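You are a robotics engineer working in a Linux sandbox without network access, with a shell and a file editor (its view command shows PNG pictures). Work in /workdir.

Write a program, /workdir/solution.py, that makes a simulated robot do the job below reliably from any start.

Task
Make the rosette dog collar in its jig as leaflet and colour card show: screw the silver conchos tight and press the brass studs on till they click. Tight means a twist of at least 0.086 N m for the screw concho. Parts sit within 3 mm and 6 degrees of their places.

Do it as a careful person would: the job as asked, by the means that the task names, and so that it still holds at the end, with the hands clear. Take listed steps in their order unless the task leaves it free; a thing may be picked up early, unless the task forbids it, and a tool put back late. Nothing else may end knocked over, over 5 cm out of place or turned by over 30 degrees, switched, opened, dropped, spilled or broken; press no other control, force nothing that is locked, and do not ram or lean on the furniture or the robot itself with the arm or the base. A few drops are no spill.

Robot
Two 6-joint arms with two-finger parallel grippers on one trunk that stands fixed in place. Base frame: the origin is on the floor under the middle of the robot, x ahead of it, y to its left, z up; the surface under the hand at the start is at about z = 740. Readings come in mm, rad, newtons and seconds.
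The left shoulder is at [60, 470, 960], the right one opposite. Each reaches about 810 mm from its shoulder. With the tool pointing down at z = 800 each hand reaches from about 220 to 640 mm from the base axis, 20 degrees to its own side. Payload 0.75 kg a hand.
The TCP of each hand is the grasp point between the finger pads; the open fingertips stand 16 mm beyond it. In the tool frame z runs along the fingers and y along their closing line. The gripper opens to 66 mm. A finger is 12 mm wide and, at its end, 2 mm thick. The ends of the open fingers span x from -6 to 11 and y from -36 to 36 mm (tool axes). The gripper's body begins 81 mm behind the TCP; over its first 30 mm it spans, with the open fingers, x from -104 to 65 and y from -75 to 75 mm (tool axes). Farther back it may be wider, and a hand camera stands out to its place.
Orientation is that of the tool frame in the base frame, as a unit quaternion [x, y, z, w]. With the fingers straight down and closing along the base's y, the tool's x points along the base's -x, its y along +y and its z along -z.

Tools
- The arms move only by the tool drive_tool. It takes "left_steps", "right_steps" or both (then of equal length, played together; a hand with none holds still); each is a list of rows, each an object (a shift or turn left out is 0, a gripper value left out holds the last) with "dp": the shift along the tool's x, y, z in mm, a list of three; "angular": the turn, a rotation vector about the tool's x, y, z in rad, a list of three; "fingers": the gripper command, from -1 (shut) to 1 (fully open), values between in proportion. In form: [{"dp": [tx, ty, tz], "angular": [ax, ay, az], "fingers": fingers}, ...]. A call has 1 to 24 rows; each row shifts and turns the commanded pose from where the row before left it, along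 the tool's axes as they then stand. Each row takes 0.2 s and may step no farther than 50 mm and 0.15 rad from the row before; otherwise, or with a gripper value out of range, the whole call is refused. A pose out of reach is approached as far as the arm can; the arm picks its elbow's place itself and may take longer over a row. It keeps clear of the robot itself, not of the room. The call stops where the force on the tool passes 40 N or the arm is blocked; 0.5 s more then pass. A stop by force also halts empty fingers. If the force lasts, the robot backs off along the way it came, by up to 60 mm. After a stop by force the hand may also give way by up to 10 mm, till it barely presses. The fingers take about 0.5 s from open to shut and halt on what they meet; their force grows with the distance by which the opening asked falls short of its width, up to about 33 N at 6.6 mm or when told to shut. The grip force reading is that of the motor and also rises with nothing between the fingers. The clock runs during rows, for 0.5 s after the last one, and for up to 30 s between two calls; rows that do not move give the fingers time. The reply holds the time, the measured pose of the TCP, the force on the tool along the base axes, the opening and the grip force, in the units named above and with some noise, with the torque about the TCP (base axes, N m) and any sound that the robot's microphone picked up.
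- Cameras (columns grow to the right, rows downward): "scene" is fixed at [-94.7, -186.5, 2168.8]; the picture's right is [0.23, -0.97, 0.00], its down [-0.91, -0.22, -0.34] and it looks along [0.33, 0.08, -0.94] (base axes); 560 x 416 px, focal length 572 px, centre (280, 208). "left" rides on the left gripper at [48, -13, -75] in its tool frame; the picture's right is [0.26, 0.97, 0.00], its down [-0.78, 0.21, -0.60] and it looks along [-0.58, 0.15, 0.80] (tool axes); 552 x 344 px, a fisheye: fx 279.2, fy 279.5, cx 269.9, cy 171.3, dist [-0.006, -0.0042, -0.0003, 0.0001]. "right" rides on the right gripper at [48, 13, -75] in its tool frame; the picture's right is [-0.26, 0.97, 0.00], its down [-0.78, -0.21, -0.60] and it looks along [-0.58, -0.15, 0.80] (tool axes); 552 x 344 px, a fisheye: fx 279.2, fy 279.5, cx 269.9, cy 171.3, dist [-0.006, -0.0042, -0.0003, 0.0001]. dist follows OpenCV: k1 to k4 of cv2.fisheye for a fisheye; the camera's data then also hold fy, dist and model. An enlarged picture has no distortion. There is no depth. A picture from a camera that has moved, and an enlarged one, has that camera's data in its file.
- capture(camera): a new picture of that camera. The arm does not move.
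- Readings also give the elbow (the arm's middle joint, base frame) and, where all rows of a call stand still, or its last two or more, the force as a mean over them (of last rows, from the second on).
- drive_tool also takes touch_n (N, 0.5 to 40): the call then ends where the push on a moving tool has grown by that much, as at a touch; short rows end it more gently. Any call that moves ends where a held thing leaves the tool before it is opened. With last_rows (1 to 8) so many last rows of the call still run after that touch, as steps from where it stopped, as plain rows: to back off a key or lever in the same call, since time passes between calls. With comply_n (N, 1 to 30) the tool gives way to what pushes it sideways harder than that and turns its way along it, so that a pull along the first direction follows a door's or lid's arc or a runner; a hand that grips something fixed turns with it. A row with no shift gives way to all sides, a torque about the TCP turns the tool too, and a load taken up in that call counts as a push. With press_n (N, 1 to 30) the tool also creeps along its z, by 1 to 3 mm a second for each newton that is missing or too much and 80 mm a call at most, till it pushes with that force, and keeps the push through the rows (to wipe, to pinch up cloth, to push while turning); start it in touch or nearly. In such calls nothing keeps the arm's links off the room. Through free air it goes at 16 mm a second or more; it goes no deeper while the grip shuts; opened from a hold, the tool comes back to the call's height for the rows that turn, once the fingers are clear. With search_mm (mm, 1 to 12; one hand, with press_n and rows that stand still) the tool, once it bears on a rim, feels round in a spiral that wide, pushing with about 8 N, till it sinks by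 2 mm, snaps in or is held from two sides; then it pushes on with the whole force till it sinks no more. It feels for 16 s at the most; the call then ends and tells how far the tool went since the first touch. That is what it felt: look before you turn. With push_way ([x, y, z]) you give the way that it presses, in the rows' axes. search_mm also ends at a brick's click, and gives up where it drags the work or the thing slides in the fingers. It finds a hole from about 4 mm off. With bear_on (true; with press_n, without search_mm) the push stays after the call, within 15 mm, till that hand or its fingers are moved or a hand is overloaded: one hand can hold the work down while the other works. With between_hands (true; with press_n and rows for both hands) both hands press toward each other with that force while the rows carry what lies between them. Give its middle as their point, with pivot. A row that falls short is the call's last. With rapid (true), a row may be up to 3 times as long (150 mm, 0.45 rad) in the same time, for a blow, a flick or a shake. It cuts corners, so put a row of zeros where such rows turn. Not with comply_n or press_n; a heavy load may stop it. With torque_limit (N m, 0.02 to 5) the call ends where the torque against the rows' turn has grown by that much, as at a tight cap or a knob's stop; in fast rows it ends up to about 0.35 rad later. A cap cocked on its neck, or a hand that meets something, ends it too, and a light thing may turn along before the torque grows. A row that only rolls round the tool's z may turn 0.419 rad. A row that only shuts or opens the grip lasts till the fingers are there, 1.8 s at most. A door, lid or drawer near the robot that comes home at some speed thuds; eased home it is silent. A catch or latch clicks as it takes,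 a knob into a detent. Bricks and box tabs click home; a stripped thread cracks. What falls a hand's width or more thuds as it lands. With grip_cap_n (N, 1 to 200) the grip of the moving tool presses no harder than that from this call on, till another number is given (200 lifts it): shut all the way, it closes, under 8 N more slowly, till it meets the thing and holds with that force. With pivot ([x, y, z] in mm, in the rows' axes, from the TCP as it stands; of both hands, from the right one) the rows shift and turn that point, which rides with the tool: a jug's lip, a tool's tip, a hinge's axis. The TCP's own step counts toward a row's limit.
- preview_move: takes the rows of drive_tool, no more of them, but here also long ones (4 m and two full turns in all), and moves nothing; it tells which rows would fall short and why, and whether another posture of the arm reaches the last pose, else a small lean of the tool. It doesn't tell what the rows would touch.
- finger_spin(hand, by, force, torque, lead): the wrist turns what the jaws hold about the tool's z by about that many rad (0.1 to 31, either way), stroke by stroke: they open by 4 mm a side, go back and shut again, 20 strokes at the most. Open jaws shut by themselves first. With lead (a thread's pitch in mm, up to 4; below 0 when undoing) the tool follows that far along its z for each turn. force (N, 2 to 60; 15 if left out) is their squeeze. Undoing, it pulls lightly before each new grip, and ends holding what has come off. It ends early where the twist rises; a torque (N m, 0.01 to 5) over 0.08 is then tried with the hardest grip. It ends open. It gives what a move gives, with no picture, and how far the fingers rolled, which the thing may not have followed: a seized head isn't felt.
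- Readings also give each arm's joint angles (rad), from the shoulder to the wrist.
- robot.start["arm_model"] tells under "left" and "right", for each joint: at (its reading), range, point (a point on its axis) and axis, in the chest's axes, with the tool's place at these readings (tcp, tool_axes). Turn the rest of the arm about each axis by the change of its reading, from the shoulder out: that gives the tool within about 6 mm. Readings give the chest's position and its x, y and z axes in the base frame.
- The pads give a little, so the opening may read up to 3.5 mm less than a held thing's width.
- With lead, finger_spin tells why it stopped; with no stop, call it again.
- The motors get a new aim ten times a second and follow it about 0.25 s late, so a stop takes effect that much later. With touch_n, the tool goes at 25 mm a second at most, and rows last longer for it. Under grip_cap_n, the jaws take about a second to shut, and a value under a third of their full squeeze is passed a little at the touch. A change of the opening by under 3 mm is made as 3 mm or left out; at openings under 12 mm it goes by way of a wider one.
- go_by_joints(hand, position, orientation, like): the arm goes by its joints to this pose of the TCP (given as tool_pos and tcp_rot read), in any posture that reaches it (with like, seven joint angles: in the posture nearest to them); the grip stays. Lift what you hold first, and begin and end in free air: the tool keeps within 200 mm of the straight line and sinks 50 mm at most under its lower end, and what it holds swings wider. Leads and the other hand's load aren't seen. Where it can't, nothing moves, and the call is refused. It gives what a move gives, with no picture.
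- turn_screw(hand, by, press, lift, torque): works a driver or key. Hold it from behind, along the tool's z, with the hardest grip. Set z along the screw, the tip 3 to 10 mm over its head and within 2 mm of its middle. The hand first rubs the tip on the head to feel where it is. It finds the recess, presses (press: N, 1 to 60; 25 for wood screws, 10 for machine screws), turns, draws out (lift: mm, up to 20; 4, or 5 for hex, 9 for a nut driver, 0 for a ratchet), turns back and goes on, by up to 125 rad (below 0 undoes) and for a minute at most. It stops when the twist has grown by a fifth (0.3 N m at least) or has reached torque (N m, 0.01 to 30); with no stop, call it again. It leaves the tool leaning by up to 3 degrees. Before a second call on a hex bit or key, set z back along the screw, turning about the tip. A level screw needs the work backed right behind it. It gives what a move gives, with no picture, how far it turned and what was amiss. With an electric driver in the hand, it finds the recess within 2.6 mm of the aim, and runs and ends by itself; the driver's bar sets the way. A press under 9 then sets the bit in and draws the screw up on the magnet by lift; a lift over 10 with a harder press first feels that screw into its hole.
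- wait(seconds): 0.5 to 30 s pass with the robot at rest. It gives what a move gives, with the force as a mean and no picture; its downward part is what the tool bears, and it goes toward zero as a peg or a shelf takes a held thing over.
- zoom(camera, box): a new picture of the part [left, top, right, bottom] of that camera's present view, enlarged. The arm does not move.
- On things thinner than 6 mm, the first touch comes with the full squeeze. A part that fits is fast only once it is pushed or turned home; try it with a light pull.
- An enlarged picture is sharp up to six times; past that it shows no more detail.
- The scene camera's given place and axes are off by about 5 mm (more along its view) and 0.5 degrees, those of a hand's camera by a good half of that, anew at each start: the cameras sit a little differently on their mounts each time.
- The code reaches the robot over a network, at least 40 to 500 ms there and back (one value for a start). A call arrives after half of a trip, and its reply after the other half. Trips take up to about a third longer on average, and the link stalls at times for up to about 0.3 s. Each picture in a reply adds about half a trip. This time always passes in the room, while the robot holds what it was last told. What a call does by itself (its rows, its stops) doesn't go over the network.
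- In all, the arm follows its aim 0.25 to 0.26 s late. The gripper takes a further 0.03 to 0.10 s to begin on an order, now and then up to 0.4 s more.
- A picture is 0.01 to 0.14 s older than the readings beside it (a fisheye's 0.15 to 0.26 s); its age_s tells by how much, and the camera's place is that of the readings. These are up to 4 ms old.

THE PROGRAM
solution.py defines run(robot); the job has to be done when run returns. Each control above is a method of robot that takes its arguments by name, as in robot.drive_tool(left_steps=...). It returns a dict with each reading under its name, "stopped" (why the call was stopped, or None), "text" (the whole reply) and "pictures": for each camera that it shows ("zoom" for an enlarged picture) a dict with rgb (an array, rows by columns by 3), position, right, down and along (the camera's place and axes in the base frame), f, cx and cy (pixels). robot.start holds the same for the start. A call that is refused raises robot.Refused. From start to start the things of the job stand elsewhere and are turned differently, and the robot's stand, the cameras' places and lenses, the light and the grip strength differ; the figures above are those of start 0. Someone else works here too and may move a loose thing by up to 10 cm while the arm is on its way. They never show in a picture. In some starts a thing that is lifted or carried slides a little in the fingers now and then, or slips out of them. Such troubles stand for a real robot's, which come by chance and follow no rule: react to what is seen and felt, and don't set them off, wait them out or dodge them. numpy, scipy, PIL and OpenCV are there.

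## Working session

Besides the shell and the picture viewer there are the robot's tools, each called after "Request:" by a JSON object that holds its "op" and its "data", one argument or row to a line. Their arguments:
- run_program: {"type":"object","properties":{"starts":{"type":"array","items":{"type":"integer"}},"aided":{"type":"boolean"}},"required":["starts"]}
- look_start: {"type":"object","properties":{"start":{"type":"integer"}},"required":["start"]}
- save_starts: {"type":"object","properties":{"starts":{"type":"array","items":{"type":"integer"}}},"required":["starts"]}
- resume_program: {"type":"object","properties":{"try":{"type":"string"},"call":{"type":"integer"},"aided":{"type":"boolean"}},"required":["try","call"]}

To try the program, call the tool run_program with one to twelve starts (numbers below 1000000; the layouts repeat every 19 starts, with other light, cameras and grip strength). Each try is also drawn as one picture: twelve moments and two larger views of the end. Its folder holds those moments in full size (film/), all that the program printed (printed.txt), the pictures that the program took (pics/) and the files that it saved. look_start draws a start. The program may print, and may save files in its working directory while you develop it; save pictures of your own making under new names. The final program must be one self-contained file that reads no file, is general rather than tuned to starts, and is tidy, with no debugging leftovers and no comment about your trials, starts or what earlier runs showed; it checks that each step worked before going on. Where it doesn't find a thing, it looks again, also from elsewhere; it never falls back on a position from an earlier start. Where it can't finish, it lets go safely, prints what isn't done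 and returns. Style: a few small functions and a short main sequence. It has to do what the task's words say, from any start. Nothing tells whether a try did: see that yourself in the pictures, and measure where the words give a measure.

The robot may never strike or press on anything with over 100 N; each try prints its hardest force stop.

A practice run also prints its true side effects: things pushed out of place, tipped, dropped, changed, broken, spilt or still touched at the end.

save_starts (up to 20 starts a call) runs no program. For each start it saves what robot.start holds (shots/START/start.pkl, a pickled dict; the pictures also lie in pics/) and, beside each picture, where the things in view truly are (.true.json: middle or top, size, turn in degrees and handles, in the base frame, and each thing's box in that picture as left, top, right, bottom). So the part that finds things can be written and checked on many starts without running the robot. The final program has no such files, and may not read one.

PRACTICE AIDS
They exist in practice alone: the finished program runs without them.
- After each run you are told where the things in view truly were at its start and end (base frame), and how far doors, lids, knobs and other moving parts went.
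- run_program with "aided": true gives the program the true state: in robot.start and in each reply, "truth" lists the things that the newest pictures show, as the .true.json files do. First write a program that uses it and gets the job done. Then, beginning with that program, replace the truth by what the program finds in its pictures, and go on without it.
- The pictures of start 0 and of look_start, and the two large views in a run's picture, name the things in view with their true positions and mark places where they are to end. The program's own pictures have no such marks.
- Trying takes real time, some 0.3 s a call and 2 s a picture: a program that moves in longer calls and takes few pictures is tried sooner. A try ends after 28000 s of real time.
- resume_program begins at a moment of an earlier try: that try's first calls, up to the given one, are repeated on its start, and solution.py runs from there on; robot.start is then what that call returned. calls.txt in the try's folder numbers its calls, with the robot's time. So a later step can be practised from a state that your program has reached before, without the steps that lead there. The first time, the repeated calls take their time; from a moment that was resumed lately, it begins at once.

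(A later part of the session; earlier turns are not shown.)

View /workdir/runs/002_start3/pics/000_scene.png

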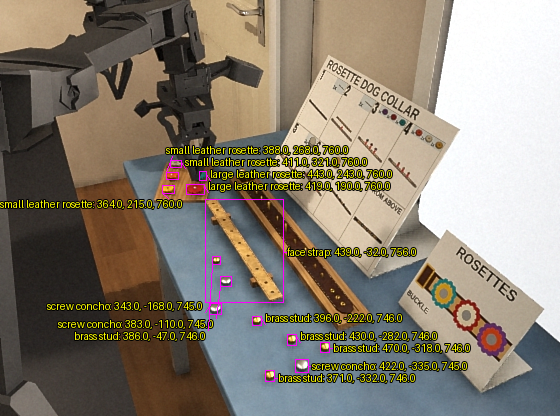

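```bash
cd /workdir; cat > solution.py <<'E'
import numpy as np
def run(robot):
    def z(cam, box):
        r = robot.zoom(camera=cam, box=box)
        p = r['pictures']['zoom']
        print(box, r['t'], {k:(v if k!='rgb' else v.shape) for k,v in p.items()})
        print(r['text'])
    z('scene',[215,20,400,160])
    z('scene',[220,35,312,104])
    z('scene',[305,45,397,114])
    z('scene',[385,100,478,170])
    z('scene',[110,150,203,220])
    z('scene',[210,160,303,230])
    print([m for m in dir(robot) if not m.startswith('__')])
E
```

```text
(no output)
```

Request:
{"op": "run_program", "data": {
  "starts": [13]
}}

```text
start 13: the program crashed; ended at 0 s after 1 calls; force stops 0; side effects: none; picture: runs/003_start13/film.png
truly, at the start (base frame, mm): face strap middle [394.0, 108.0, 756.0], turned -85.0 degrees; large leather rosette middle [382.0, 413.0, 760.0], turned -82.0 degrees; large leather rosette middle [390.0, 355.0, 760.0], turned -82.0 degrees; large leather rosette middle [374.0, 470.0, 760.0], turned -82.0 degrees; small leather rosette middle [330.0, 347.0, 760.0], turned -82.0 degrees; small leather rosette middle [314.0, 462.0, 760.0], turned -82.0 degrees; small leather rosette middle [322.0, 405.0, 760.0], turned -82.0 degrees; screw concho middle [287.0, 18.0, 745.0], turned 73.0 degrees; screw concho middle [546.0, -229.0, 745.0], turned -146.0 degrees; screw concho middle [419.0, -274.0, 745.0], turned 112.0 degrees; brass stud middle [338.0, 73.0, 746.0], turned 42.0 degrees; brass stud middle [411.0, -103.0, 746.0], turned -168.0 degrees; brass stud middle [363.0, -137.0, 746.0], turned -141.0 degrees; brass stud middle [332.0, 168.0, 746.0], turned -54.0 degrees; brass stud middle [329.0, 281.0,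 746.0], turned -69.0 degrees; brass stud middle [305.0, -160.0, 746.0], turned 122.0 degrees
truly, at the end (base frame, mm): face strap middle [394.0, 108.0, 756.0], turned -85.0 degrees; large leather rosette middle [382.0, 413.0, 760.0], turned -82.0 degrees; large leather rosette middle [390.0, 355.0, 760.0], turned -82.0 degrees; large leather rosette middle [374.0, 470.0, 760.0], turned -82.0 degrees; small leather rosette middle [330.0, 347.0, 760.0], turned -82.0 degrees; small leather rosette middle [314.0, 462.0, 760.0], turned -82.0 degrees; small leather rosette middle [322.0, 405.0, 760.0], turned -82.0 degrees; screw concho middle [287.0, 18.0, 745.0], turned 73.0 degrees; screw concho middle [546.0, -229.0, 745.0], turned -146.0 degrees; screw concho middle [419.0, -274.0, 745.0], turned 112.0 degrees; brass stud middle [338.0, 73.0, 746.0], turned 42.0 degrees; brass stud middle [411.0, -103.0, 746.0], turned -168.0 degrees; brass stud middle [363.0, -137.0, 746.0], turned -141.0 degrees; brass stud middle [332.0, 168.0, 746.0], turned -54.0 degrees; brass stud middle [329.0, 281.0, 746.0], turned -69.0 degrees; brass stud middle [305.0, -160.0, 746.0], turned 122.0 degrees
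Traceback (most recent call last):
  File "solution.py", line 8, in run
    z('scene',[215,20,400,160])
    ~^^^^^^^^^^^^^^^^^^^^^^^^^^
  File "solution.py", line 6, in z
    print(box, r['t'], {k:(v if k!='rgb' else v.shape) for k,v in p.items()})
               ~^^^^^
KeyError: 't'
```

```bash
cd /workdir; sed -i "s/print(box, r\['t'\], /print(box, list(r), /" solution.py; ls -R runs/003_start13
```

```text
runs/003_start13:
calls.txt
film
film.png
pics
printed.txt
solution.py

runs/003_start13/film:
00_0s.png
01_0s.png
02_0s.png
03_0s.png
04_0s.png
05_0s.png
06_0s.png
07_0s.png
08_0s.png
09_0s.png
10_0s.png
11_0s.png

runs/003_start13/pics:
000_left.json
000_left.png
000_right.json
000_right.png
000_scene.json
000_scene.png
001_zoom.json
001_zoom.png
```

Request:
{"op": "run_program", "data": {
  "starts": [13]
}}

```text
start 13: the program ran to its end; ended at 2 s after 6 calls; force stops 0; side effects: none; picture: runs/004_start13/film.png
truly, at the start (base frame, mm): face strap middle [394.0, 108.0, 756.0], turned -85.0 degrees; large leather rosette middle [382.0, 413.0, 760.0], turned -82.0 degrees; large leather rosette middle [390.0, 355.0, 760.0], turned -82.0 degrees; large leather rosette middle [374.0, 470.0, 760.0], turned -82.0 degrees; small leather rosette middle [330.0, 347.0, 760.0], turned -82.0 degrees; small leather rosette middle [314.0, 462.0, 760.0], turned -82.0 degrees; small leather rosette middle [322.0, 405.0, 760.0], turned -82.0 degrees; screw concho middle [287.0, 18.0, 745.0], turned 73.0 degrees; screw concho middle [546.0, -229.0, 745.0], turned -146.0 degrees; screw concho middle [419.0, -274.0, 745.0], turned 112.0 degrees; brass stud middle [338.0, 73.0, 746.0], turned 42.0 degrees; brass stud middle [411.0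, -103.0, 746.0], turned -168.0 degrees; brass stud middle [363.0, -137.0, 746.0], turned -141.0 degrees; brass stud middle [332.0, 168.0, 746.0], turned -54.0 degrees; brass stud middle [329.0, 281.0, 746.0], turned -69.0 degrees; brass stud middle [305.0, -160.0, 746.0], turned 122.0 degrees
truly, at the end (base frame, mm): face strap middle [394.0, 108.0, 756.0], turned -85.0 degrees; large leather rosette middle [382.0, 413.0, 760.0], turned -82.0 degrees; large leather rosette middle [390.0, 355.0, 760.0], turned -82.0 degrees; large leather rosette middle [374.0, 470.0, 760.0], turned -82.0 degrees; small leather rosette middle [330.0, 347.0, 760.0], turned -82.0 degrees; small leather rosette middle [314.0, 462.0, 760.0], turned -82.0 degrees; small leather rosette middle [322.0, 405.0, 760.0], turned -82.0 degrees; screw concho middle [287.0, 18.0, 745.0], turned 73.0 degrees; screw concho middle [546.0, -229.0, 745.0], turned -146.0 degrees; screw concho middle [419.0, -274.0, 745.0], turned 112.0 degrees; brass stud middle [338.0, 73.0, 746.0], turned 42.0 degrees; brass stud middle [411.0, -103.0, 746.0], turned -168.0 degrees; brass stud middle [363.0, -137.0, 746.0], turned -141.0 degrees; brass stud middle [332.0, 168.0, 746.0], turned -54.0 degrees; brass stud middle [329.0, 281.0, 746.0], turned -69.0 degrees; brass stud middle [305.0, -160.0, 746.0], turned 122.0 degrees
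[215, 20, 400, 160] ['stopped', 'text', '2.97 times; it has an f, cx and cy of its own', 'pictures'] {'position': array([ -97.2,  -52.9, 2123.1]), 'right': array([ 0.3017, -0.9534,  0.    ]), 'down': array([-0.8974, -0.2839, -0.3378]), 'along': array([ 0.3221,  0.1019, -0.9412]), 'f': 1698.1, 'cx': 198.3, 'cy': 558.6, 'age_s': 0.078, 'rgb': (416, 560, 3)}
2.97 times; it has an f, cx and cy of its own
[220, 35, 312, 104] ['stopped', 'text', '6.03 times; it has an f, cx and cy of its own', 'pictures'] {'position': array([ -97.2,  -52.9, 2123.1]), 'right': array([ 0.3017, -0.9534,  0.    ]), 'down': array([-0.8974, -0.2839, -0.3378]), 'along': array([ 0.3221,  0.1019, -0.9412]), 'f': 3445.4, 'cx': 364.4, 'cy': 1043.0, 'age_s': 0.074, 'rgb': (416, 560, 3)}
6.03 times; it has an f, cx and cy of its own
[305, 45, 397, 114] ['stopped', 'text', '6.03 times; it has an f, cx and cy of its own', 'pictures'] {'position': array([ -97.2,  -52.9, 2123.1]), 'right': array([ 0.3017, -0.9534,  0.    ]), 'down': array([-0.8974, -0.2839, -0.3378]), 'along': array([ 0.3221,  0.1019, -0.9412]), 'f': 3445.4, 'cx': -148.1, 'cy': 982.7, 'age_s': 0.061, 'rgb': (416, 560, 3)}
6.03 times; it has an f, cx and cy of its own
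[385, 100, 478, 170] ['stopped', 'text', '5.94 times; it has an f, cx and cy of its own', 'pictures'] {'position': array([ -97.2,  -52.9, 2123.1]), 'right': array([ 0.3017, -0.9534,  0.    ]), 'down': array([-0.8974, -0.2839, -0.3378]), 'along': array([ 0.3221,  0.1019, -0.9412]), 'f': 3396.2, 'cx': -620.3, 'cy': 641.8, 'age_s': 0.058, 'rgb': (416, 560, 3)}
5.94 times; it has an f, cx and cy of its own
[110, 150, 203, 220] ['stopped', 'text', '5.94 times; it has an f, cx and cy of its own', 'pictures'] {'position': array([ -97.2,  -52.9, 2123.1]), 'right': array([ 0.3017, -0.9534,  0.    ]), 'down': array([-0.8974, -0.2839, -0.3378]), 'along': array([ 0.3221,  0.1019, -0.9412]), 'f': 3396.2, 'cx': 1013.9, 'cy': 344.7, 'age_s': 0.111, 'rgb': (416, 560, 3)}
5.94 times; it has an f, cx and cy of its own
[210, 160, 303, 230] ['stopped', 'text', '5.94 times; it has an f, cx and cy of its own', 'pictures'] {'position': array([ -97.2,  -52.9, 2123.1]), 'right': array([ 0.3017, -0.9534,  0.    ]), 'down': array([-0.8974, -0.2839, -0.3378]), 'along': array([ 0.3221,  0.1019, -0.9412]), 'f': 3396.2, 'cx': 419.7, 'cy': 285.3, 'age_s': 0.108, 'rgb': (416, 560, 3)}
5.94 times; it has an f, cx and cy of its own
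['Refused', '_answer', '_n', 'start']
```

```bash
cd /workdir; mkdir -p tools; cat > tools/mont.py <<'E'
import sys,numpy as np
from PIL import Image, ImageDraw
def mont(files,out,cols=3,scale=1):
    ims=[Image.open(f).convert('RGB') for f in files]
    w=max(i.width for i in ims);h=max(i.height for i in ims)
    rows=(len(ims)+cols-1)//cols
    M=Image.new('RGB',(w*cols,h*rows))
    for k,i in enumerate(ims):
        d=ImageDraw.Draw(i); d.rectangle((0,0,110,12),fill=(0,0,0)); d.text((2,0),files[k].split('/')[-1],fill=(255,255,0))
        M.paste(i,(k%cols*w,k//cols*h))
    if scale!=1: M=M.resize((int(M.width*scale),int(M.height*scale)),Image.LANCZOS)
    M.save(out)
if __name__=='__main__':
    mont(sys.argv[3:],sys.argv[1],int(sys.argv[2]))
E
python3 tools/mont.py /tmp/m.png 3 runs/004_start13/pics/*zoom.png
```

```text
(no output)
```

View /tmp/m.png

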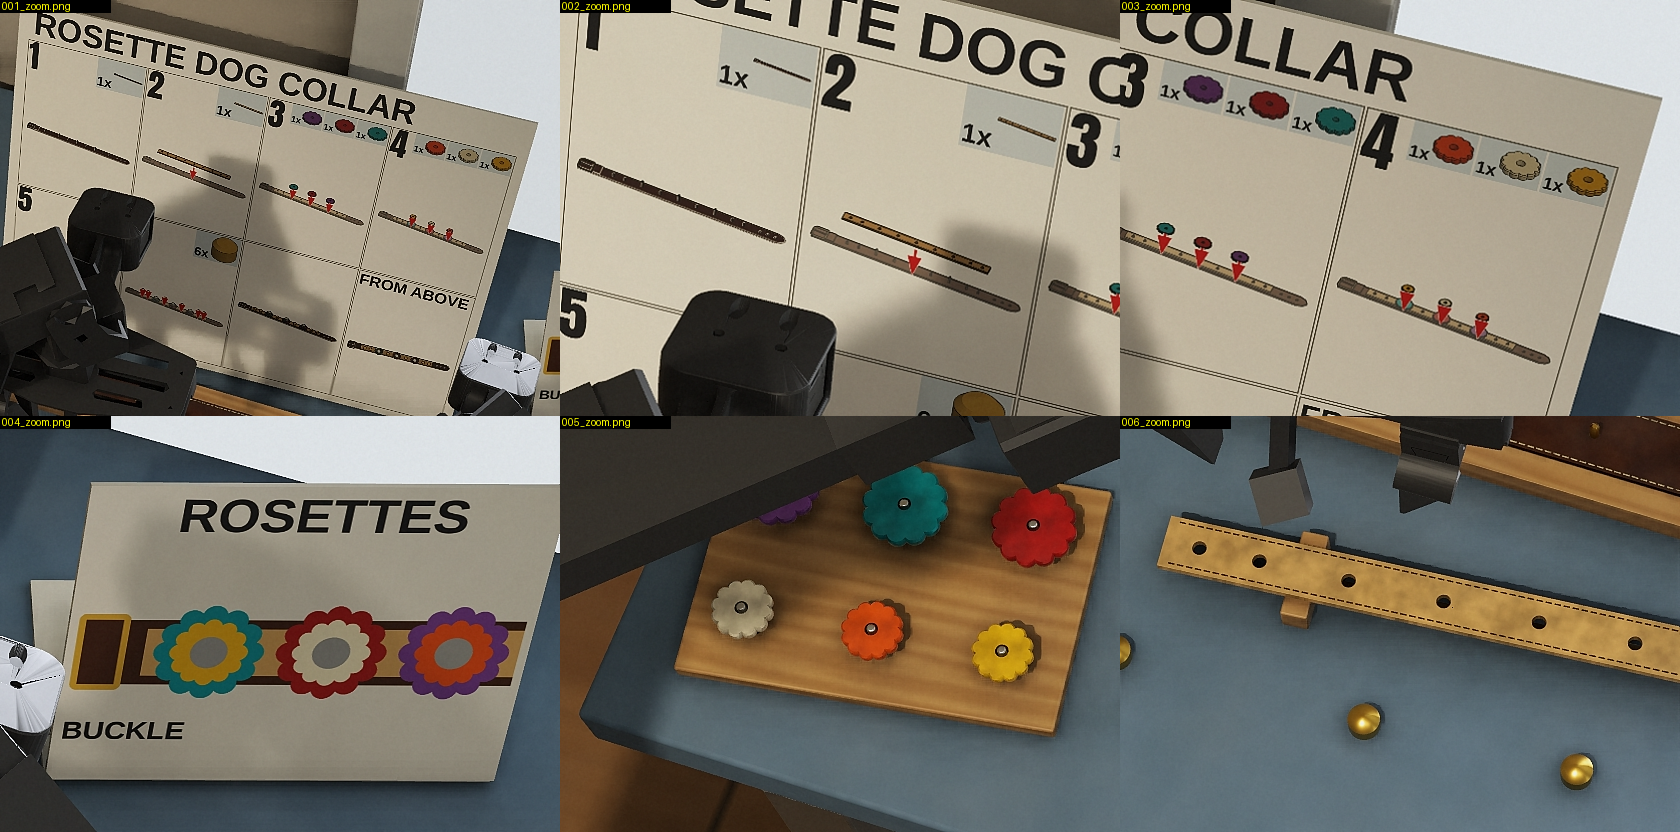

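```bash
cd /workdir; cat > solution.py <<'E'
import numpy as np
from scipy.spatial.transform import Rotation as Rot
def run(robot):
    print(robot.start.keys())
    print(robot.start.get('truth'))
    def d(**k):
        r = robot.drive_tool(**k)
        print(k); print(r['text']); print(list(r.keys()), list(r['pictures'].keys()))
        return r
    d(right_steps=[{}])
    d(right_steps=[{'dp':[0,0,20]}]*3)
    d(right_steps=[{}])
    d(right_steps=[{}])
    d(right_steps=[{'dp':[0,1,0]}])
    d(right_steps=[{'dp':[0,1,0]}])
    d(right_steps=[{'dp':[0,1,0]}])
    d(right_steps=[{'dp':[0,1,0]}])
    r=robot.wait(seconds=1); print(r['text'])
    r=robot.capture(camera='right'); print(r['text'], list(r))
    r=robot.preview_move(right_steps=[{'dp':[-600,1,0]}]); print(r['text'], list(r))
E
```

```text
(no output)
```

Request:
{"op": "run_program", "data": {
  "starts": [13],
  "aided": true
}}

```text
start 13: the program ran to its end; ended at 10 s after 11 calls; force stops 0; side effects: none; picture: runs/005_start13/film.png
truly, at the start (base frame, mm): face strap middle [394.0, 108.0, 756.0], turned -85.0 degrees; large leather rosette middle [382.0, 413.0, 760.0], turned -82.0 degrees; large leather rosette middle [390.0, 355.0, 760.0], turned -82.0 degrees; large leather rosette middle [374.0, 470.0, 760.0], turned -82.0 degrees; small leather rosette middle [330.0, 347.0, 760.0], turned -82.0 degrees; small leather rosette middle [314.0, 462.0, 760.0], turned -82.0 degrees; small leather rosette middle [322.0, 405.0, 760.0], turned -82.0 degrees; screw concho middle [287.0, 18.0, 745.0], turned 73.0 degrees; screw concho middle [546.0, -229.0, 745.0], turned -146.0 degrees; screw concho middle [419.0, -274.0, 745.0], turned 112.0 degrees; brass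 stud middle [338.0, 73.0, 746.0], turned 42.0 degrees; brass stud middle [411.0, -103.0, 746.0], turned -168.0 degrees; brass stud middle [363.0, -137.0, 746.0], turned -141.0 degrees; brass stud middle [332.0, 168.0, 746.0], turned -54.0 degrees; brass stud middle [329.0, 281.0, 746.0], turned -69.0 degrees; brass stud middle [305.0, -160.0, 746.0], turned 122.0 degrees
truly, at the end (base frame, mm): face strap middle [394.0, 108.0, 756.0], turned -85.0 degrees; large leather rosette middle [382.0, 413.0, 760.0], turned -82.0 degrees; large leather rosette middle [390.0, 355.0, 760.0], turned -82.0 degrees; large leather rosette middle [374.0, 470.0, 760.0], turned -82.0 degrees; small leather rosette middle [330.0, 347.0, 760.0], turned -82.0 degrees; small leather rosette middle [314.0, 462.0, 760.0], turned -82.0 degrees; small leather rosette middle [322.0, 405.0, 760.0], turned -82.0 degrees; screw concho middle [287.0, 18.0, 745.0], turned 73.0 degrees; screw concho middle [546.0, -229.0, 745.0], turned -146.0 degrees; screw concho middle [419.0, -274.0, 745.0], turned 112.0 degrees; brass stud middle [338.0, 73.0, 746.0], turned 42.0 degrees; brass stud middle [411.0, -103.0, 746.0], turned -168.0 degrees; brass stud middle [363.0, -137.0, 746.0], turned -141.0 degrees; brass stud middle [332.0, 168.0, 746.0], turned -54.0 degrees; brass stud middle [329.0, 281.0, 746.0], turned -69.0 degrees; brass stud middle [305.0, -160.0, 746.0], turned 122.0 degrees
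e', 'right_wrist_torque', 'right_grip_width', 'right_gripper_force', 'right_joint angles', 'right_elbow', "right joints allow a turn about the tool's z of", 'chest position', 'chest axes', 'truth', 'pictures'] []
{'right_steps': [{'dp': [0, 1, 0]}]}
t: 7.6
left_tool_pos: [313.7, 165.2, 1086.2]
left_tcp_rot: [0.001, 1.0, 0.004, -0.004]
left_force: [-0.1, -0.4, 1.3]
left_wrist_torque: [-0.01, 0.05, 0.0]
left_grip_width: 66.1
left_gripper_force: 0.2
left_joint angles: [0.876, 0.141, 0.0, 1.304, 0.0, 1.709, 0.874]
left_elbow: [125.0, 392.0, 1249.1]
right_tool_pos: [281.5, -72.9, 1019.8]
right_tcp_rot: [0.0, 1.0, -0.01, -0.005]
right_force: [-2.7, -6.8, -6.0]
right_wrist_torque: [0.15, -0.08, -0.01]
right_grip_width: 66.1
right_gripper_force: 0.1
right_joint angles: [1.063, 0.353, 0.0, 1.223, 0.0, 1.59, 1.061]
right_elbow: [137.9, -330.9, 1221.0]
right joints allow a turn about the tool's z of: [1.92, -4.014]
chest position: [-0.0, 0.0, 960.0]
chest axes: [[1.0, 0.0, 0.0], [0.0, 1.0, 0.0], [0.0, 0.0, 1.0]]
['stopped', 'text', 't', 'left_tool_pos', 'left_tcp_rot', 'left_force', 'left_wrist_torque', 'left_grip_width', 'left_gripper_force', 'left_joint angles', 'left_elbow', 'right_tool_pos', 'right_tcp_rot', 'right_force', 'right_wrist_torque', 'right_grip_width', 'right_gripper_force', 'right_joint angles', 'right_elbow', "right joints allow a turn about the tool's z of", 'chest position', 'chest axes', 'truth', 'pictures'] []
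t: 9.3
left_tool_pos: [313.7, 165.3, 1086.1]
left_tcp_rot: [0.001, 1.0, 0.004, -0.004]
left_force: [0.7, -0.3, 0.9]
left_mean force: [0.67, -0.43, 0.49]
left_wrist_torque: [0.0, 0.06, -0.03]
left_grip_width: 66.1
left_gripper_force: 0.0
left_joint angles: [0.876, 0.141, 0.0, 1.304, 0.0, 1.709, 0.874]
left_elbow: [125.0, 392.0, 1249.1]
right_tool_pos: [281.3, -72.4, 1020.4]
right_tcp_rot: [-0.001, 1.0, -0.009, -0.005]
right_force: [-1.8, -5.6, -4.9]
right_mean force: [-2.41, -5.43, -5.34]
right_wrist_torque: [0.11, -0.06, 0.0]
right_grip_width: 66.1
right_gripper_force: 0.1
right_joint angles: [1.063, 0.353, 0.0, 1.222, 0.0, 1.59, 1.061]
right_elbow: [137.9, -330.9, 1221.0]
chest position: [-0.0, 0.0, 960.0]
chest axes: [[1.0, 0.0, 0.0], [0.0, 1.0, 0.0], [0.0, 0.0, 1.0]]
taken ['stopped', 'text', 'taken', 'truth', 'pictures']
right hand would fall short: row 1 (row 1: the arm is stretched; short by 454.0 mm and 0.0 rad; no clear posture reaches the last pose from here) ['stopped', 'text', 'right hand would fall short', 'truth', 'pictures']
```

```bash
cd /workdir; grep -v -E "^left|^chest|elbow|^\['stop" runs/005_start13/printed.txt | cut -c1-400; cat runs/005_start13/calls.txt | cut -c1-200
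```

```text
[{'name': 'face strap', 'centre': [394.0, 108.0, 756.0], 'size': [336.0, 24.0, 4.0], 'yaw': -85.0, 'tilt': 0, 'foot_top_z': [754.0, 758.0]}, {'name': 'large leather rosette', 'centre': [382.0, 413.0, 760.0], 'size': [38.0, 38.0, 4.0], 'yaw': -82.0, 'tilt': 0, 'foot_top_z': [758.0, 762.0]}, {'name': 'large leather rosette', 'centre': [390.0, 355.0, 760.0], 'size': [38.0, 38.0, 4.0], 'yaw': -82.0, '
{'right_steps': [{}]}
t: 0.8
right_tool_pos: [280.6, -74.9, 1085.3]
right_tcp_rot: [0.0, 1.0, -0.005, -0.003]
right_force: [3.4, 7.4, 5.5]
right_mean force: [3.28, 6.19, 4.86]
right_wrist_torque: [-0.23, 0.1, -0.04]
right_grip_width: 66.1
right_gripper_force: 0.1
right_joint angles: [1.061, 0.363, 0.0, 0.988, 0.0, 1.803, 1.059]
right joints allow a turn about the tool's z of: [1.92, -4.014]
{'right_steps': [{'dp': [0, 0, 20]}, {'dp': [0, 0, 20]}, {'dp': [0, 0, 20]}]}
t: 2.1
right_tool_pos: [281.5, -74.3, 1016.3]
right_tcp_rot: [0.0, 1.0, -0.015, -0.008]
right_force: [8.8, 14.5, 4.0]
right_wrist_torque: [-0.16, 0.08, 0.0]
right_grip_width: 66.1
right_gripper_force: 0.1
right_joint angles: [1.061, 0.356, 0.0, 1.23, 0.0, 1.59, 1.059]
right joints allow a turn about the tool's z of: [1.92, -4.014]
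{'right_steps': [{}]}
t: 3.0
right_tool_pos: [281.4, -74.5, 1015.9]
right_tcp_rot: [0.0, 1.0, -0.014, -0.008]
right_force: [9.2, 15.6, 3.0]
right_mean force: [8.59, 14.97, 3.79]
right_wrist_torque: [-0.21, 0.12, 0.03]
right_grip_width: 66.1
right_gripper_force: 0.1
right_joint angles: [1.061, 0.354, 0.0, 1.234, 0.0, 1.587, 1.059]
right joints allow a turn about the tool's z of: [1.92, -4.014]
{'right_steps': [{}]}
t: 4.0
right_tool_pos: [281.3, -74.6, 1015.9]
right_tcp_rot: [0.0, 1.0, -0.014, -0.008]
right_force: [8.3, 13.8, 4.0]
right_mean force: [7.59, 14.37, 3.78]
right_wrist_torque: [-0.17, 0.07, 0.0]
right_grip_width: 66.1
right_gripper_force: 0.1
right_joint angles: [1.061, 0.354, 0.0, 1.236, 0.0, 1.587, 1.059]
right joints allow a turn about the tool's z of: [1.92, -4.014]
{'right_steps': [{'dp': [0, 1, 0]}]}
t: 4.9
right_tool_pos: [281.3, -74.7, 1016.0]
right_tcp_rot: [0.0, 1.0, -0.014, -0.008]
right_force: [5.8, 8.7, 0.6]
right_wrist_torque: [-0.12, 0.1, -0.03]
right_grip_width: 66.1
right_gripper_force: 0.1
right_joint angles: [1.061, 0.353, 0.0, 1.236, 0.0, 1.587, 1.059]
right joints allow a turn about the tool's z of: [1.92, -4.014]
{'right_steps': [{'dp': [0, 1, 0]}]}
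t: 5.8
right_tool_pos: [281.4, -74.4, 1016.7]
right_tcp_rot: [0.0, 1.0, -0.013, -0.007]
right_force: [-2.3, -4.1, -5.6]
right_wrist_torque: [0.16, -0.11, 0.0]
right_grip_width: 66.1
right_gripper_force: 0.1
right_joint angles: [1.061, 0.353, 0.0, 1.234, 0.0, 1.587, 1.059]
right joints allow a turn about the tool's z of: [1.92, -4.014]
{'right_steps': [{'dp': [0, 1, 0]}]}
t: 6.7
right_tool_pos: [281.5, -73.9, 1017.3]
right_tcp_rot: [0.0, 1.0, -0.012, -0.007]
right_force: [-2.2, -4.2, -5.5]
right_wrist_torque: [0.13, -0.11, 0.03]
right_grip_width: 66.1
right_gripper_force: 0.1
right_joint angles: [1.061, 0.353, 0.0, 1.232, 0.0, 1.587, 1.059]
right joints allow a turn about the tool's z of: [1.92, -4.014]
{'right_steps': [{'dp': [0, 1, 0]}]}
t: 7.6
right_tool_pos: [281.5, -72.9, 1019.8]
right_tcp_rot: [0.0, 1.0, -0.01, -0.005]
right_force: [-2.7, -6.8, -6.0]
right_wrist_torque: [0.15, -0.08, -0.01]
right_grip_width: 66.1
right_gripper_force: 0.1
right_joint angles: [1.063, 0.353, 0.0, 1.223, 0.0, 1.59, 1.061]
right joints allow a turn about the tool's z of: [1.92, -4.014]
t: 9.3
right_tool_pos: [281.3, -72.4, 1020.4]
right_tcp_rot: [-0.001, 1.0, -0.009, -0.005]
right_force: [-1.8, -5.6, -4.9]
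right_mean force: [-2.41, -5.43, -5.34]
right_wrist_torque: [0.11, -0.06, 0.0]
right_grip_width: 66.1
right_gripper_force: 0.1
right_joint angles: [1.063, 0.353, 0.0, 1.222, 0.0, 1.59, 1.061]
taken ['stopped', 'text', 'taken', 'truth', 'pictures']
right hand would fall short: row 1 (row 1: the arm is stretched; short by 454.0 mm and 0.0 rad; no clear posture reaches the last pose from here) ['stopped', 'text', 'right hand would fall short', 'truth', 'pictures']
1 0.8 s drive_tool
2 2.1 s drive_tool
3 3.0 s drive_tool
4 4.0 s drive_tool
5 4.9 s drive_tool
6 5.8 s drive_tool
7 6.7 s drive_tool
8 7.6 s drive_tool
9 9.3 s wait
10 9.5 s capture
11 9.8 s preview_move
```

```bash
cd /workdir; mkdir -p dev; cat > dev/lib0.py <<'E'
import numpy as np, pickle, cv2
from scipy.spatial.transform import Rotation as Rot
LOG=[]
def down(yaw=0.0, pitch=0.0):
    R=np.array([[-1,0,0],[0,1,0],[0,0,-1.]])
    return Rot.from_euler('z',yaw).as_matrix()@R@Rot.from_euler('y',pitch).as_matrix()
class B:
    def __init__(s,robot):
        s.r=robot; s.s=dict(robot.start)
    def call(s,name,**k):
        r=getattr(s.r,name)(**k)
        for a,b in r.items():
            if a!='pictures': s.s[a]=b
        LOG.append((name,k,r)); return r
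    def pose(s,h):
        return np.array(s.s[h+'_tool_pos']),Rot.from_quat(s.s[h+'_tcp_rot']).as_matrix()
    def rows(s,h,dp,R1=None,step=40,n=None,fingers=None):
        p,R=s.pose(h)
        w=np.zeros(3) if R1 is None else Rot.from_matrix(R.T@R1).as_rotvec()
        n=n or int(max(1,np.ceil(np.linalg.norm(dp)/step),np.ceil(np.linalg.norm(w)/0.14)))
        rows=[]
        for i in range(n):
            Ri=R@Rot.from_rotvec(w*i/n).as_matrix()
            row={'dp':(Ri.T@np.asarray(dp,float)/n).tolist(),'angular':(w/n).tolist()}
            if fingers is not None: row['fingers']=fingers
            rows.append(row)
        return rows
    def by(s,h,dp,R1=None,step=40,n=None,fingers=None,**k):
        rows=s.rows(h,dp,R1,step,n,fingers)
        for i in range(0,len(rows),24):
            r=s.call('drive_tool',**{h+'_steps':rows[i:i+24]},**k)
            if r['stopped']: print('STOP',r['stopped']); break
        return r
    def to(s,h,p1,R1=None,**k):
        return s.by(h,np.asarray(p1,float)-s.pose(h)[0],R1,**k)
    def show(s,h,tag=''):
        p,R=s.pose(h)
        print(tag,'t',s.s['t'],p,np.round(np.degrees(Rot.from_matrix(R@down().T).as_rotvec()),1),'F',s.s[h+'_force'],'T',s.s[h+'_wrist_torque'],'w',s.s[h+'_grip_width'],s.s[h+'_gripper_force'])
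    def cap(s,c): return s.call('capture',camera=c)['pictures'][c]
    def zoom(s,c,box): return s.call('zoom',camera=c,box=[int(round(b)) for b in box])['pictures']['zoom']
    def zc(s,c,u,v,k):
        W,H=(560,416) if c=='scene' else (552,344)
        w,h=W/k/2,H/k/2
        u=min(max(u,w),W-w); v=min(max(v,h),H-h)
        return s.zoom(c,[u-w,v-h,u+w,v+h])
def save(name='log.pkl'):
    pickle.dump(LOG,open(name,'wb'))
def proj(c,P):
    d=np.asarray(P,float)-c['position']
    x,y,z=d@c['right'],d@c['down'],d@c['along']
    if c.get('model')=='fisheye':
        r=np.hypot(x,y); th=np.arctan2(r,z); k=c['dist']
        td=th*(1+k[0]*th**2+k[1]*th**4+k[2]*th**6+k[3]*th**8)
        return np.stack([c['cx']+c['f']*td*x/r,c['cy']+c['fy']*td*y/r],-1)
    return np.stack([c['cx']+c['f']*x/z,c['cy']+c['f']*y/z],-1)
def ray(c,uv):
    uv=np.asarray(uv,float)
    x=(uv[...,0]-c['cx'])/c['f']; y=(uv[...,1]-c['cy'])/c.get('fy',c['f']); z=np.ones_like(x)
    if c.get('model')=='fisheye':
        td=np.hypot(x,y)+1e-12; th=td.copy(); k=c['dist']
        for _ in range(8): th=td/(1+k[0]*th**2+k[1]*th**4+k[2]*th**6+k[3]*th**8)
        x,y,z=x/td*np.sin(th),y/td*np.sin(th),np.cos(th)
    d=x[...,None]*np.asarray(c['right'])+y[...,None]*np.asarray(c['down'])+z[...,None]*np.asarray(c['along'])
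    return d/np.linalg.norm(d,axis=-1,keepdims=True)
def onz(c,uv,z):
    d=ray(c,uv); return c['position']+d*((z-c['position'][2])/d[...,2])[...,None]
E
cat > dev/e1.py <<'E'
def run(robot):
    b=B(robot)
    b.to('left',[300,330,1000],down()); b.show('left')
    b.to('right',[300,-250,1000],down()); b.show('right')
    sc=b.cap('scene')
    for P,k in [([470,110,750],2.5),([460,290,750],6),([470,150,750],6),([480,10,750],6),([490,-100,750],6),([390,108,750],3),([400,0,750],6),([600,110,800],2)]:
        b.zc('scene',*proj(sc,P),k)
    b.to('right',[440,60,900],down()); b.show('right')
    b.cap('right')
    b.to('right',[455,110,810],down()); b.show('right')
    c=b.cap('right')
    b.zc('right',270,171,2)
    b.zc('right',270,171,5)
    b.zc('right',270,120,5)
    b.to('right',[400,60,900],down()); b.show('right')
    b.to('right',[287,18,790],down()); b.show('right')
    c=b.cap('right')
    b.zc('right',270,130,3)
    b.to('right',[300,-250,1000],down()); b.show('right')
    b.to('left',[330,400,810],down()); b.show('left')
    c=b.cap('left')
    b.zc('left',270,171,2)
    save()
E
cat dev/lib0.py dev/e1.py > solution.py
```

```text
(no output)
```

Request:
{"op": "run_program", "data": {
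  "starts": [13],
  "aided": true
}}

```text
start 13: the program ran to its end; ended at 20 s after 26 calls; force stops 0; side effects: none; picture: runs/006_start13/film.png
truly, at the start (base frame, mm): face strap middle [394.0, 108.0, 756.0], turned -85.0 degrees; large leather rosette middle [382.0, 413.0, 760.0], turned -82.0 degrees; large leather rosette middle [390.0, 355.0, 760.0], turned -82.0 degrees; large leather rosette middle [374.0, 470.0, 760.0], turned -82.0 degrees; small leather rosette middle [330.0, 347.0, 760.0], turned -82.0 degrees; small leather rosette middle [314.0, 462.0, 760.0], turned -82.0 degrees; small leather rosette middle [322.0, 405.0, 760.0], turned -82.0 degrees; screw concho middle [287.0, 18.0, 745.0], turned 73.0 degrees; screw concho middle [546.0, -229.0, 745.0], turned -146.0 degrees; screw concho middle [419.0, -274.0, 745.0], turned 112.0 degrees; brass stud middle [338.0, 73.0, 746.0], turned 42.0 degrees; brass stud middle [411.0, -103.0, 746.0], turned -168.0 degrees; brass stud middle [363.0, -137.0, 746.0], turned -141.0 degrees; brass stud middle [332.0, 168.0, 746.0], turned -54.0 degrees; brass stud middle [329.0, 281.0, 746.0], turned -69.0 degrees; brass stud middle [305.0, -160.0, 746.0], turned 122.0 degrees
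truly, at the end (base frame, mm): face strap middle [394.0, 108.0, 756.0], turned -85.0 degrees; large leather rosette middle [382.0, 413.0, 760.0], turned -82.0 degrees; large leather rosette middle [390.0, 355.0, 760.0], turned -82.0 degrees; large leather rosette middle [374.0, 470.0, 760.0], turned -82.0 degrees; small leather rosette middle [330.0, 347.0, 760.0], turned -82.0 degrees; small leather rosette middle [314.0, 462.0, 760.0], turned -82.0 degrees; small leather rosette middle [322.0, 405.0, 760.0], turned -82.0 degrees; screw concho middle [287.0, 18.0, 745.0], turned 73.0 degrees; screw concho middle [546.0, -229.0, 745.0], turned -146.0 degrees; screw concho middle [419.0, -274.0, 745.0], turned 112.0 degrees; brass stud middle [338.0, 73.0, 746.0], turned 42.0 degrees; brass stud middle [411.0, -103.0, 746.0], turned -168.0 degrees; brass stud middle [363.0, -137.0, 746.0], turned -141.0 degrees; brass stud middle [332.0, 168.0, 746.0], turned -54.0 degrees; brass stud middle [329.0, 281.0, 746.0], turned -69.0 degrees; brass stud middle [305.0, -160.0, 746.0], turned 122.0 degrees
 t 1.6 [300.5 327.1 998.5] [0.3 0.9 0. ] F [6.8, -5.0, 2.4] T [0.18, 0.19, 0.0] w 66.1 0.0
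 t 3.3 [ 298.8 -249.   997.2] [-0.3  0.8  0.1] F [8.4, 8.1, 2.1] T [-0.14, 0.1, -0.01] w 66.1 0.0
 t 8.7 [414.4  -3.9 932.7] [ 1.3 -0.9  0.1] F [-1.8, -3.0, 2.2] T [0.2, -0.07, -0.02] w 66.1 0.0
 t 9.9 [414.   -4.3 927.1] [ 0.7 -0.3  0.1] F [-3.8, -7.1, 1.8] T [0.17, -0.08, 0.08] w 66.1 0.1
 t 12.2 [413.2  -3.3 926.6] [ 0.7 -0.3  0.1] F [-3.4, -5.5, 1.4] T [0.24, -0.12, 0.03] w 66.1 0.0
 t 13.9 [286.4  16.2 780. ] [-1.3  0.   0.1] F [5.3, 11.0, -1.3] T [-0.16, 0.07, 0.01] w 66.1 0.1
 t 17.1 [ 298.5 -250.5  996.3] [ 0.6  0.1 -0.1] F [7.4, 7.2, 1.6] T [0.1, -0.22, 0.0] w 66.1 0.1
 t 19.0 [334.8 395.8 818.4] [-0.9 -1.1 -0.5] F [1.8, -1.0, 4.2] T [0.12, 0.24, -0.01] w 66.1 0.1
```

```bash
cd /workdir; ls runs/006_start13; python3 -c "
import pickle,numpy as np
for s in range(19):
    d=pickle.load(open(f'shots/{s}/start.pkl','rb'))
    print(s,d['arm_model']['left']['point'][1],d['arm_model']['right']['point'][1],d['chest position'])
L=pickle.load(open('runs/006_start13/log.pkl','rb'))
for n,k,r in L:
    if n=='drive_tool': print(r['stopped'],[l for l in r['text'].split('\n') if not l.startswith(('left_','right_','chest'))])
"; python3 tools/mont.py /tmp/m.png 3 runs/006_start13/pics/00[3-9]*.png runs/006_start13/pics/01[0-1]*.png;  python3 tools/mont.py /tmp/m2.png 3 runs/006_start13/pics/01[2-9]*.png runs/006_start13/pics/02*.png
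```

```text
calls.txt
film
film.png
log.pkl
pics
printed.txt
solution.py
0 [60.0, 470.0, 0.0] [60.0, -470.0, 0.0] [0.1, -0.1, 959.9]
1 [60.0, 470.0, 0.0] [60.0, -470.0, 0.0] [0.2, 0.0, 960.1]
2 [60.0, 470.0, 0.0] [60.0, -470.0, 0.0] [-0.1, -0.0, 959.9]
3 [60.0, 470.0, 0.0] [60.0, -470.0, 0.0] [0.1, 0.1, 960.0]
4 [60.0, 470.0, 0.0] [60.0, -470.0, 0.0] [0.1, 0.1, 960.3]
5 [60.0, 470.0, 0.0] [60.0, -470.0, 0.0] [0.1, -0.1, 960.1]
6 [60.0, 470.0, 0.0] [60.0, -470.0, 0.0] [0.0, 0.0, 960.0]
7 [60.0, 470.0, 0.0] [60.0, -470.0, 0.0] [0.1, -0.0, 960.1]
8 [60.0, 470.0, 0.0] [60.0, -470.0, 0.0] [-0.1, -0.1, 960.0]
9 [60.0, 470.0, 0.0] [60.0, -470.0, 0.0] [0.1, -0.1, 960.1]
10 [60.0, 470.0, 0.0] [60.0, -470.0, 0.0] [0.1, -0.1, 960.0]
11 [60.0, 470.0, 0.0] [60.0, -470.0, 0.0] [0.2, 0.2, 959.8]
12 [60.0, 470.0, 0.0] [60.0, -470.0, 0.0] [0.0, 0.1, 960.0]
13 [60.0, 470.0, 0.0] [60.0, -470.0, 0.0] [-0.0, 0.0, 960.0]
14 [60.0, 470.0, 0.0] [60.0, -470.0, 0.0] [-0.2, 0.1, 960.1]
15 [60.0, 470.0, 0.0] [60.0, -470.0, 0.0] [-0.2, 0.0, 960.0]
16 [60.0, 470.0, 0.0] [60.0, -470.0, 0.0] [0.1, -0.2, 960.0]
17 [60.0, 470.0, 0.0] [60.0, -470.0, 0.0] [0.0, 0.2, 959.8]
18 [60.0, 470.0, 0.0] [60.0, -470.0, 0.0] [-0.1, 0.1, 959.8]
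None ['t: 1.6', "left joints allow a turn about the tool's z of: [3.491, -2.443]"]
None ['t: 3.3', "right joints allow a turn about the tool's z of: [2.269, -3.665]"]
None ['t: 8.7', 'right hand out of reach, approached as far as the arm can: row 8 (row 8: the arm is stretched; short by 33.0 mm and 0.0 rad)', "right joints allow a turn about the tool's z of: [2.094, -3.84]"]
None ['t: 9.9', 'right hand out of reach, approached as far as the arm can: row 1 (row 1: the arm is stretched; short by 34.0 mm and 0.0 rad)', "right joints allow a turn about the tool's z of: [2.094, -3.84]"]
None ['t: 12.2', 'right hand out of reach, approached as far as the arm can: row 1 (row 1: the arm is stretched; short by 34.0 mm and 0.0 rad)', "right joints allow a turn about the tool's z of: [2.094, -3.84]"]
None ['t: 13.9', "right joints allow a turn about the tool's z of: [1.92, -4.189]"]
None ['t: 17.1', "right joints allow a turn about the tool's z of: [2.269, -3.665]"]
None ['t: 19.0', "left joints allow a turn about the tool's z of: [3.316, -2.793]"]
```

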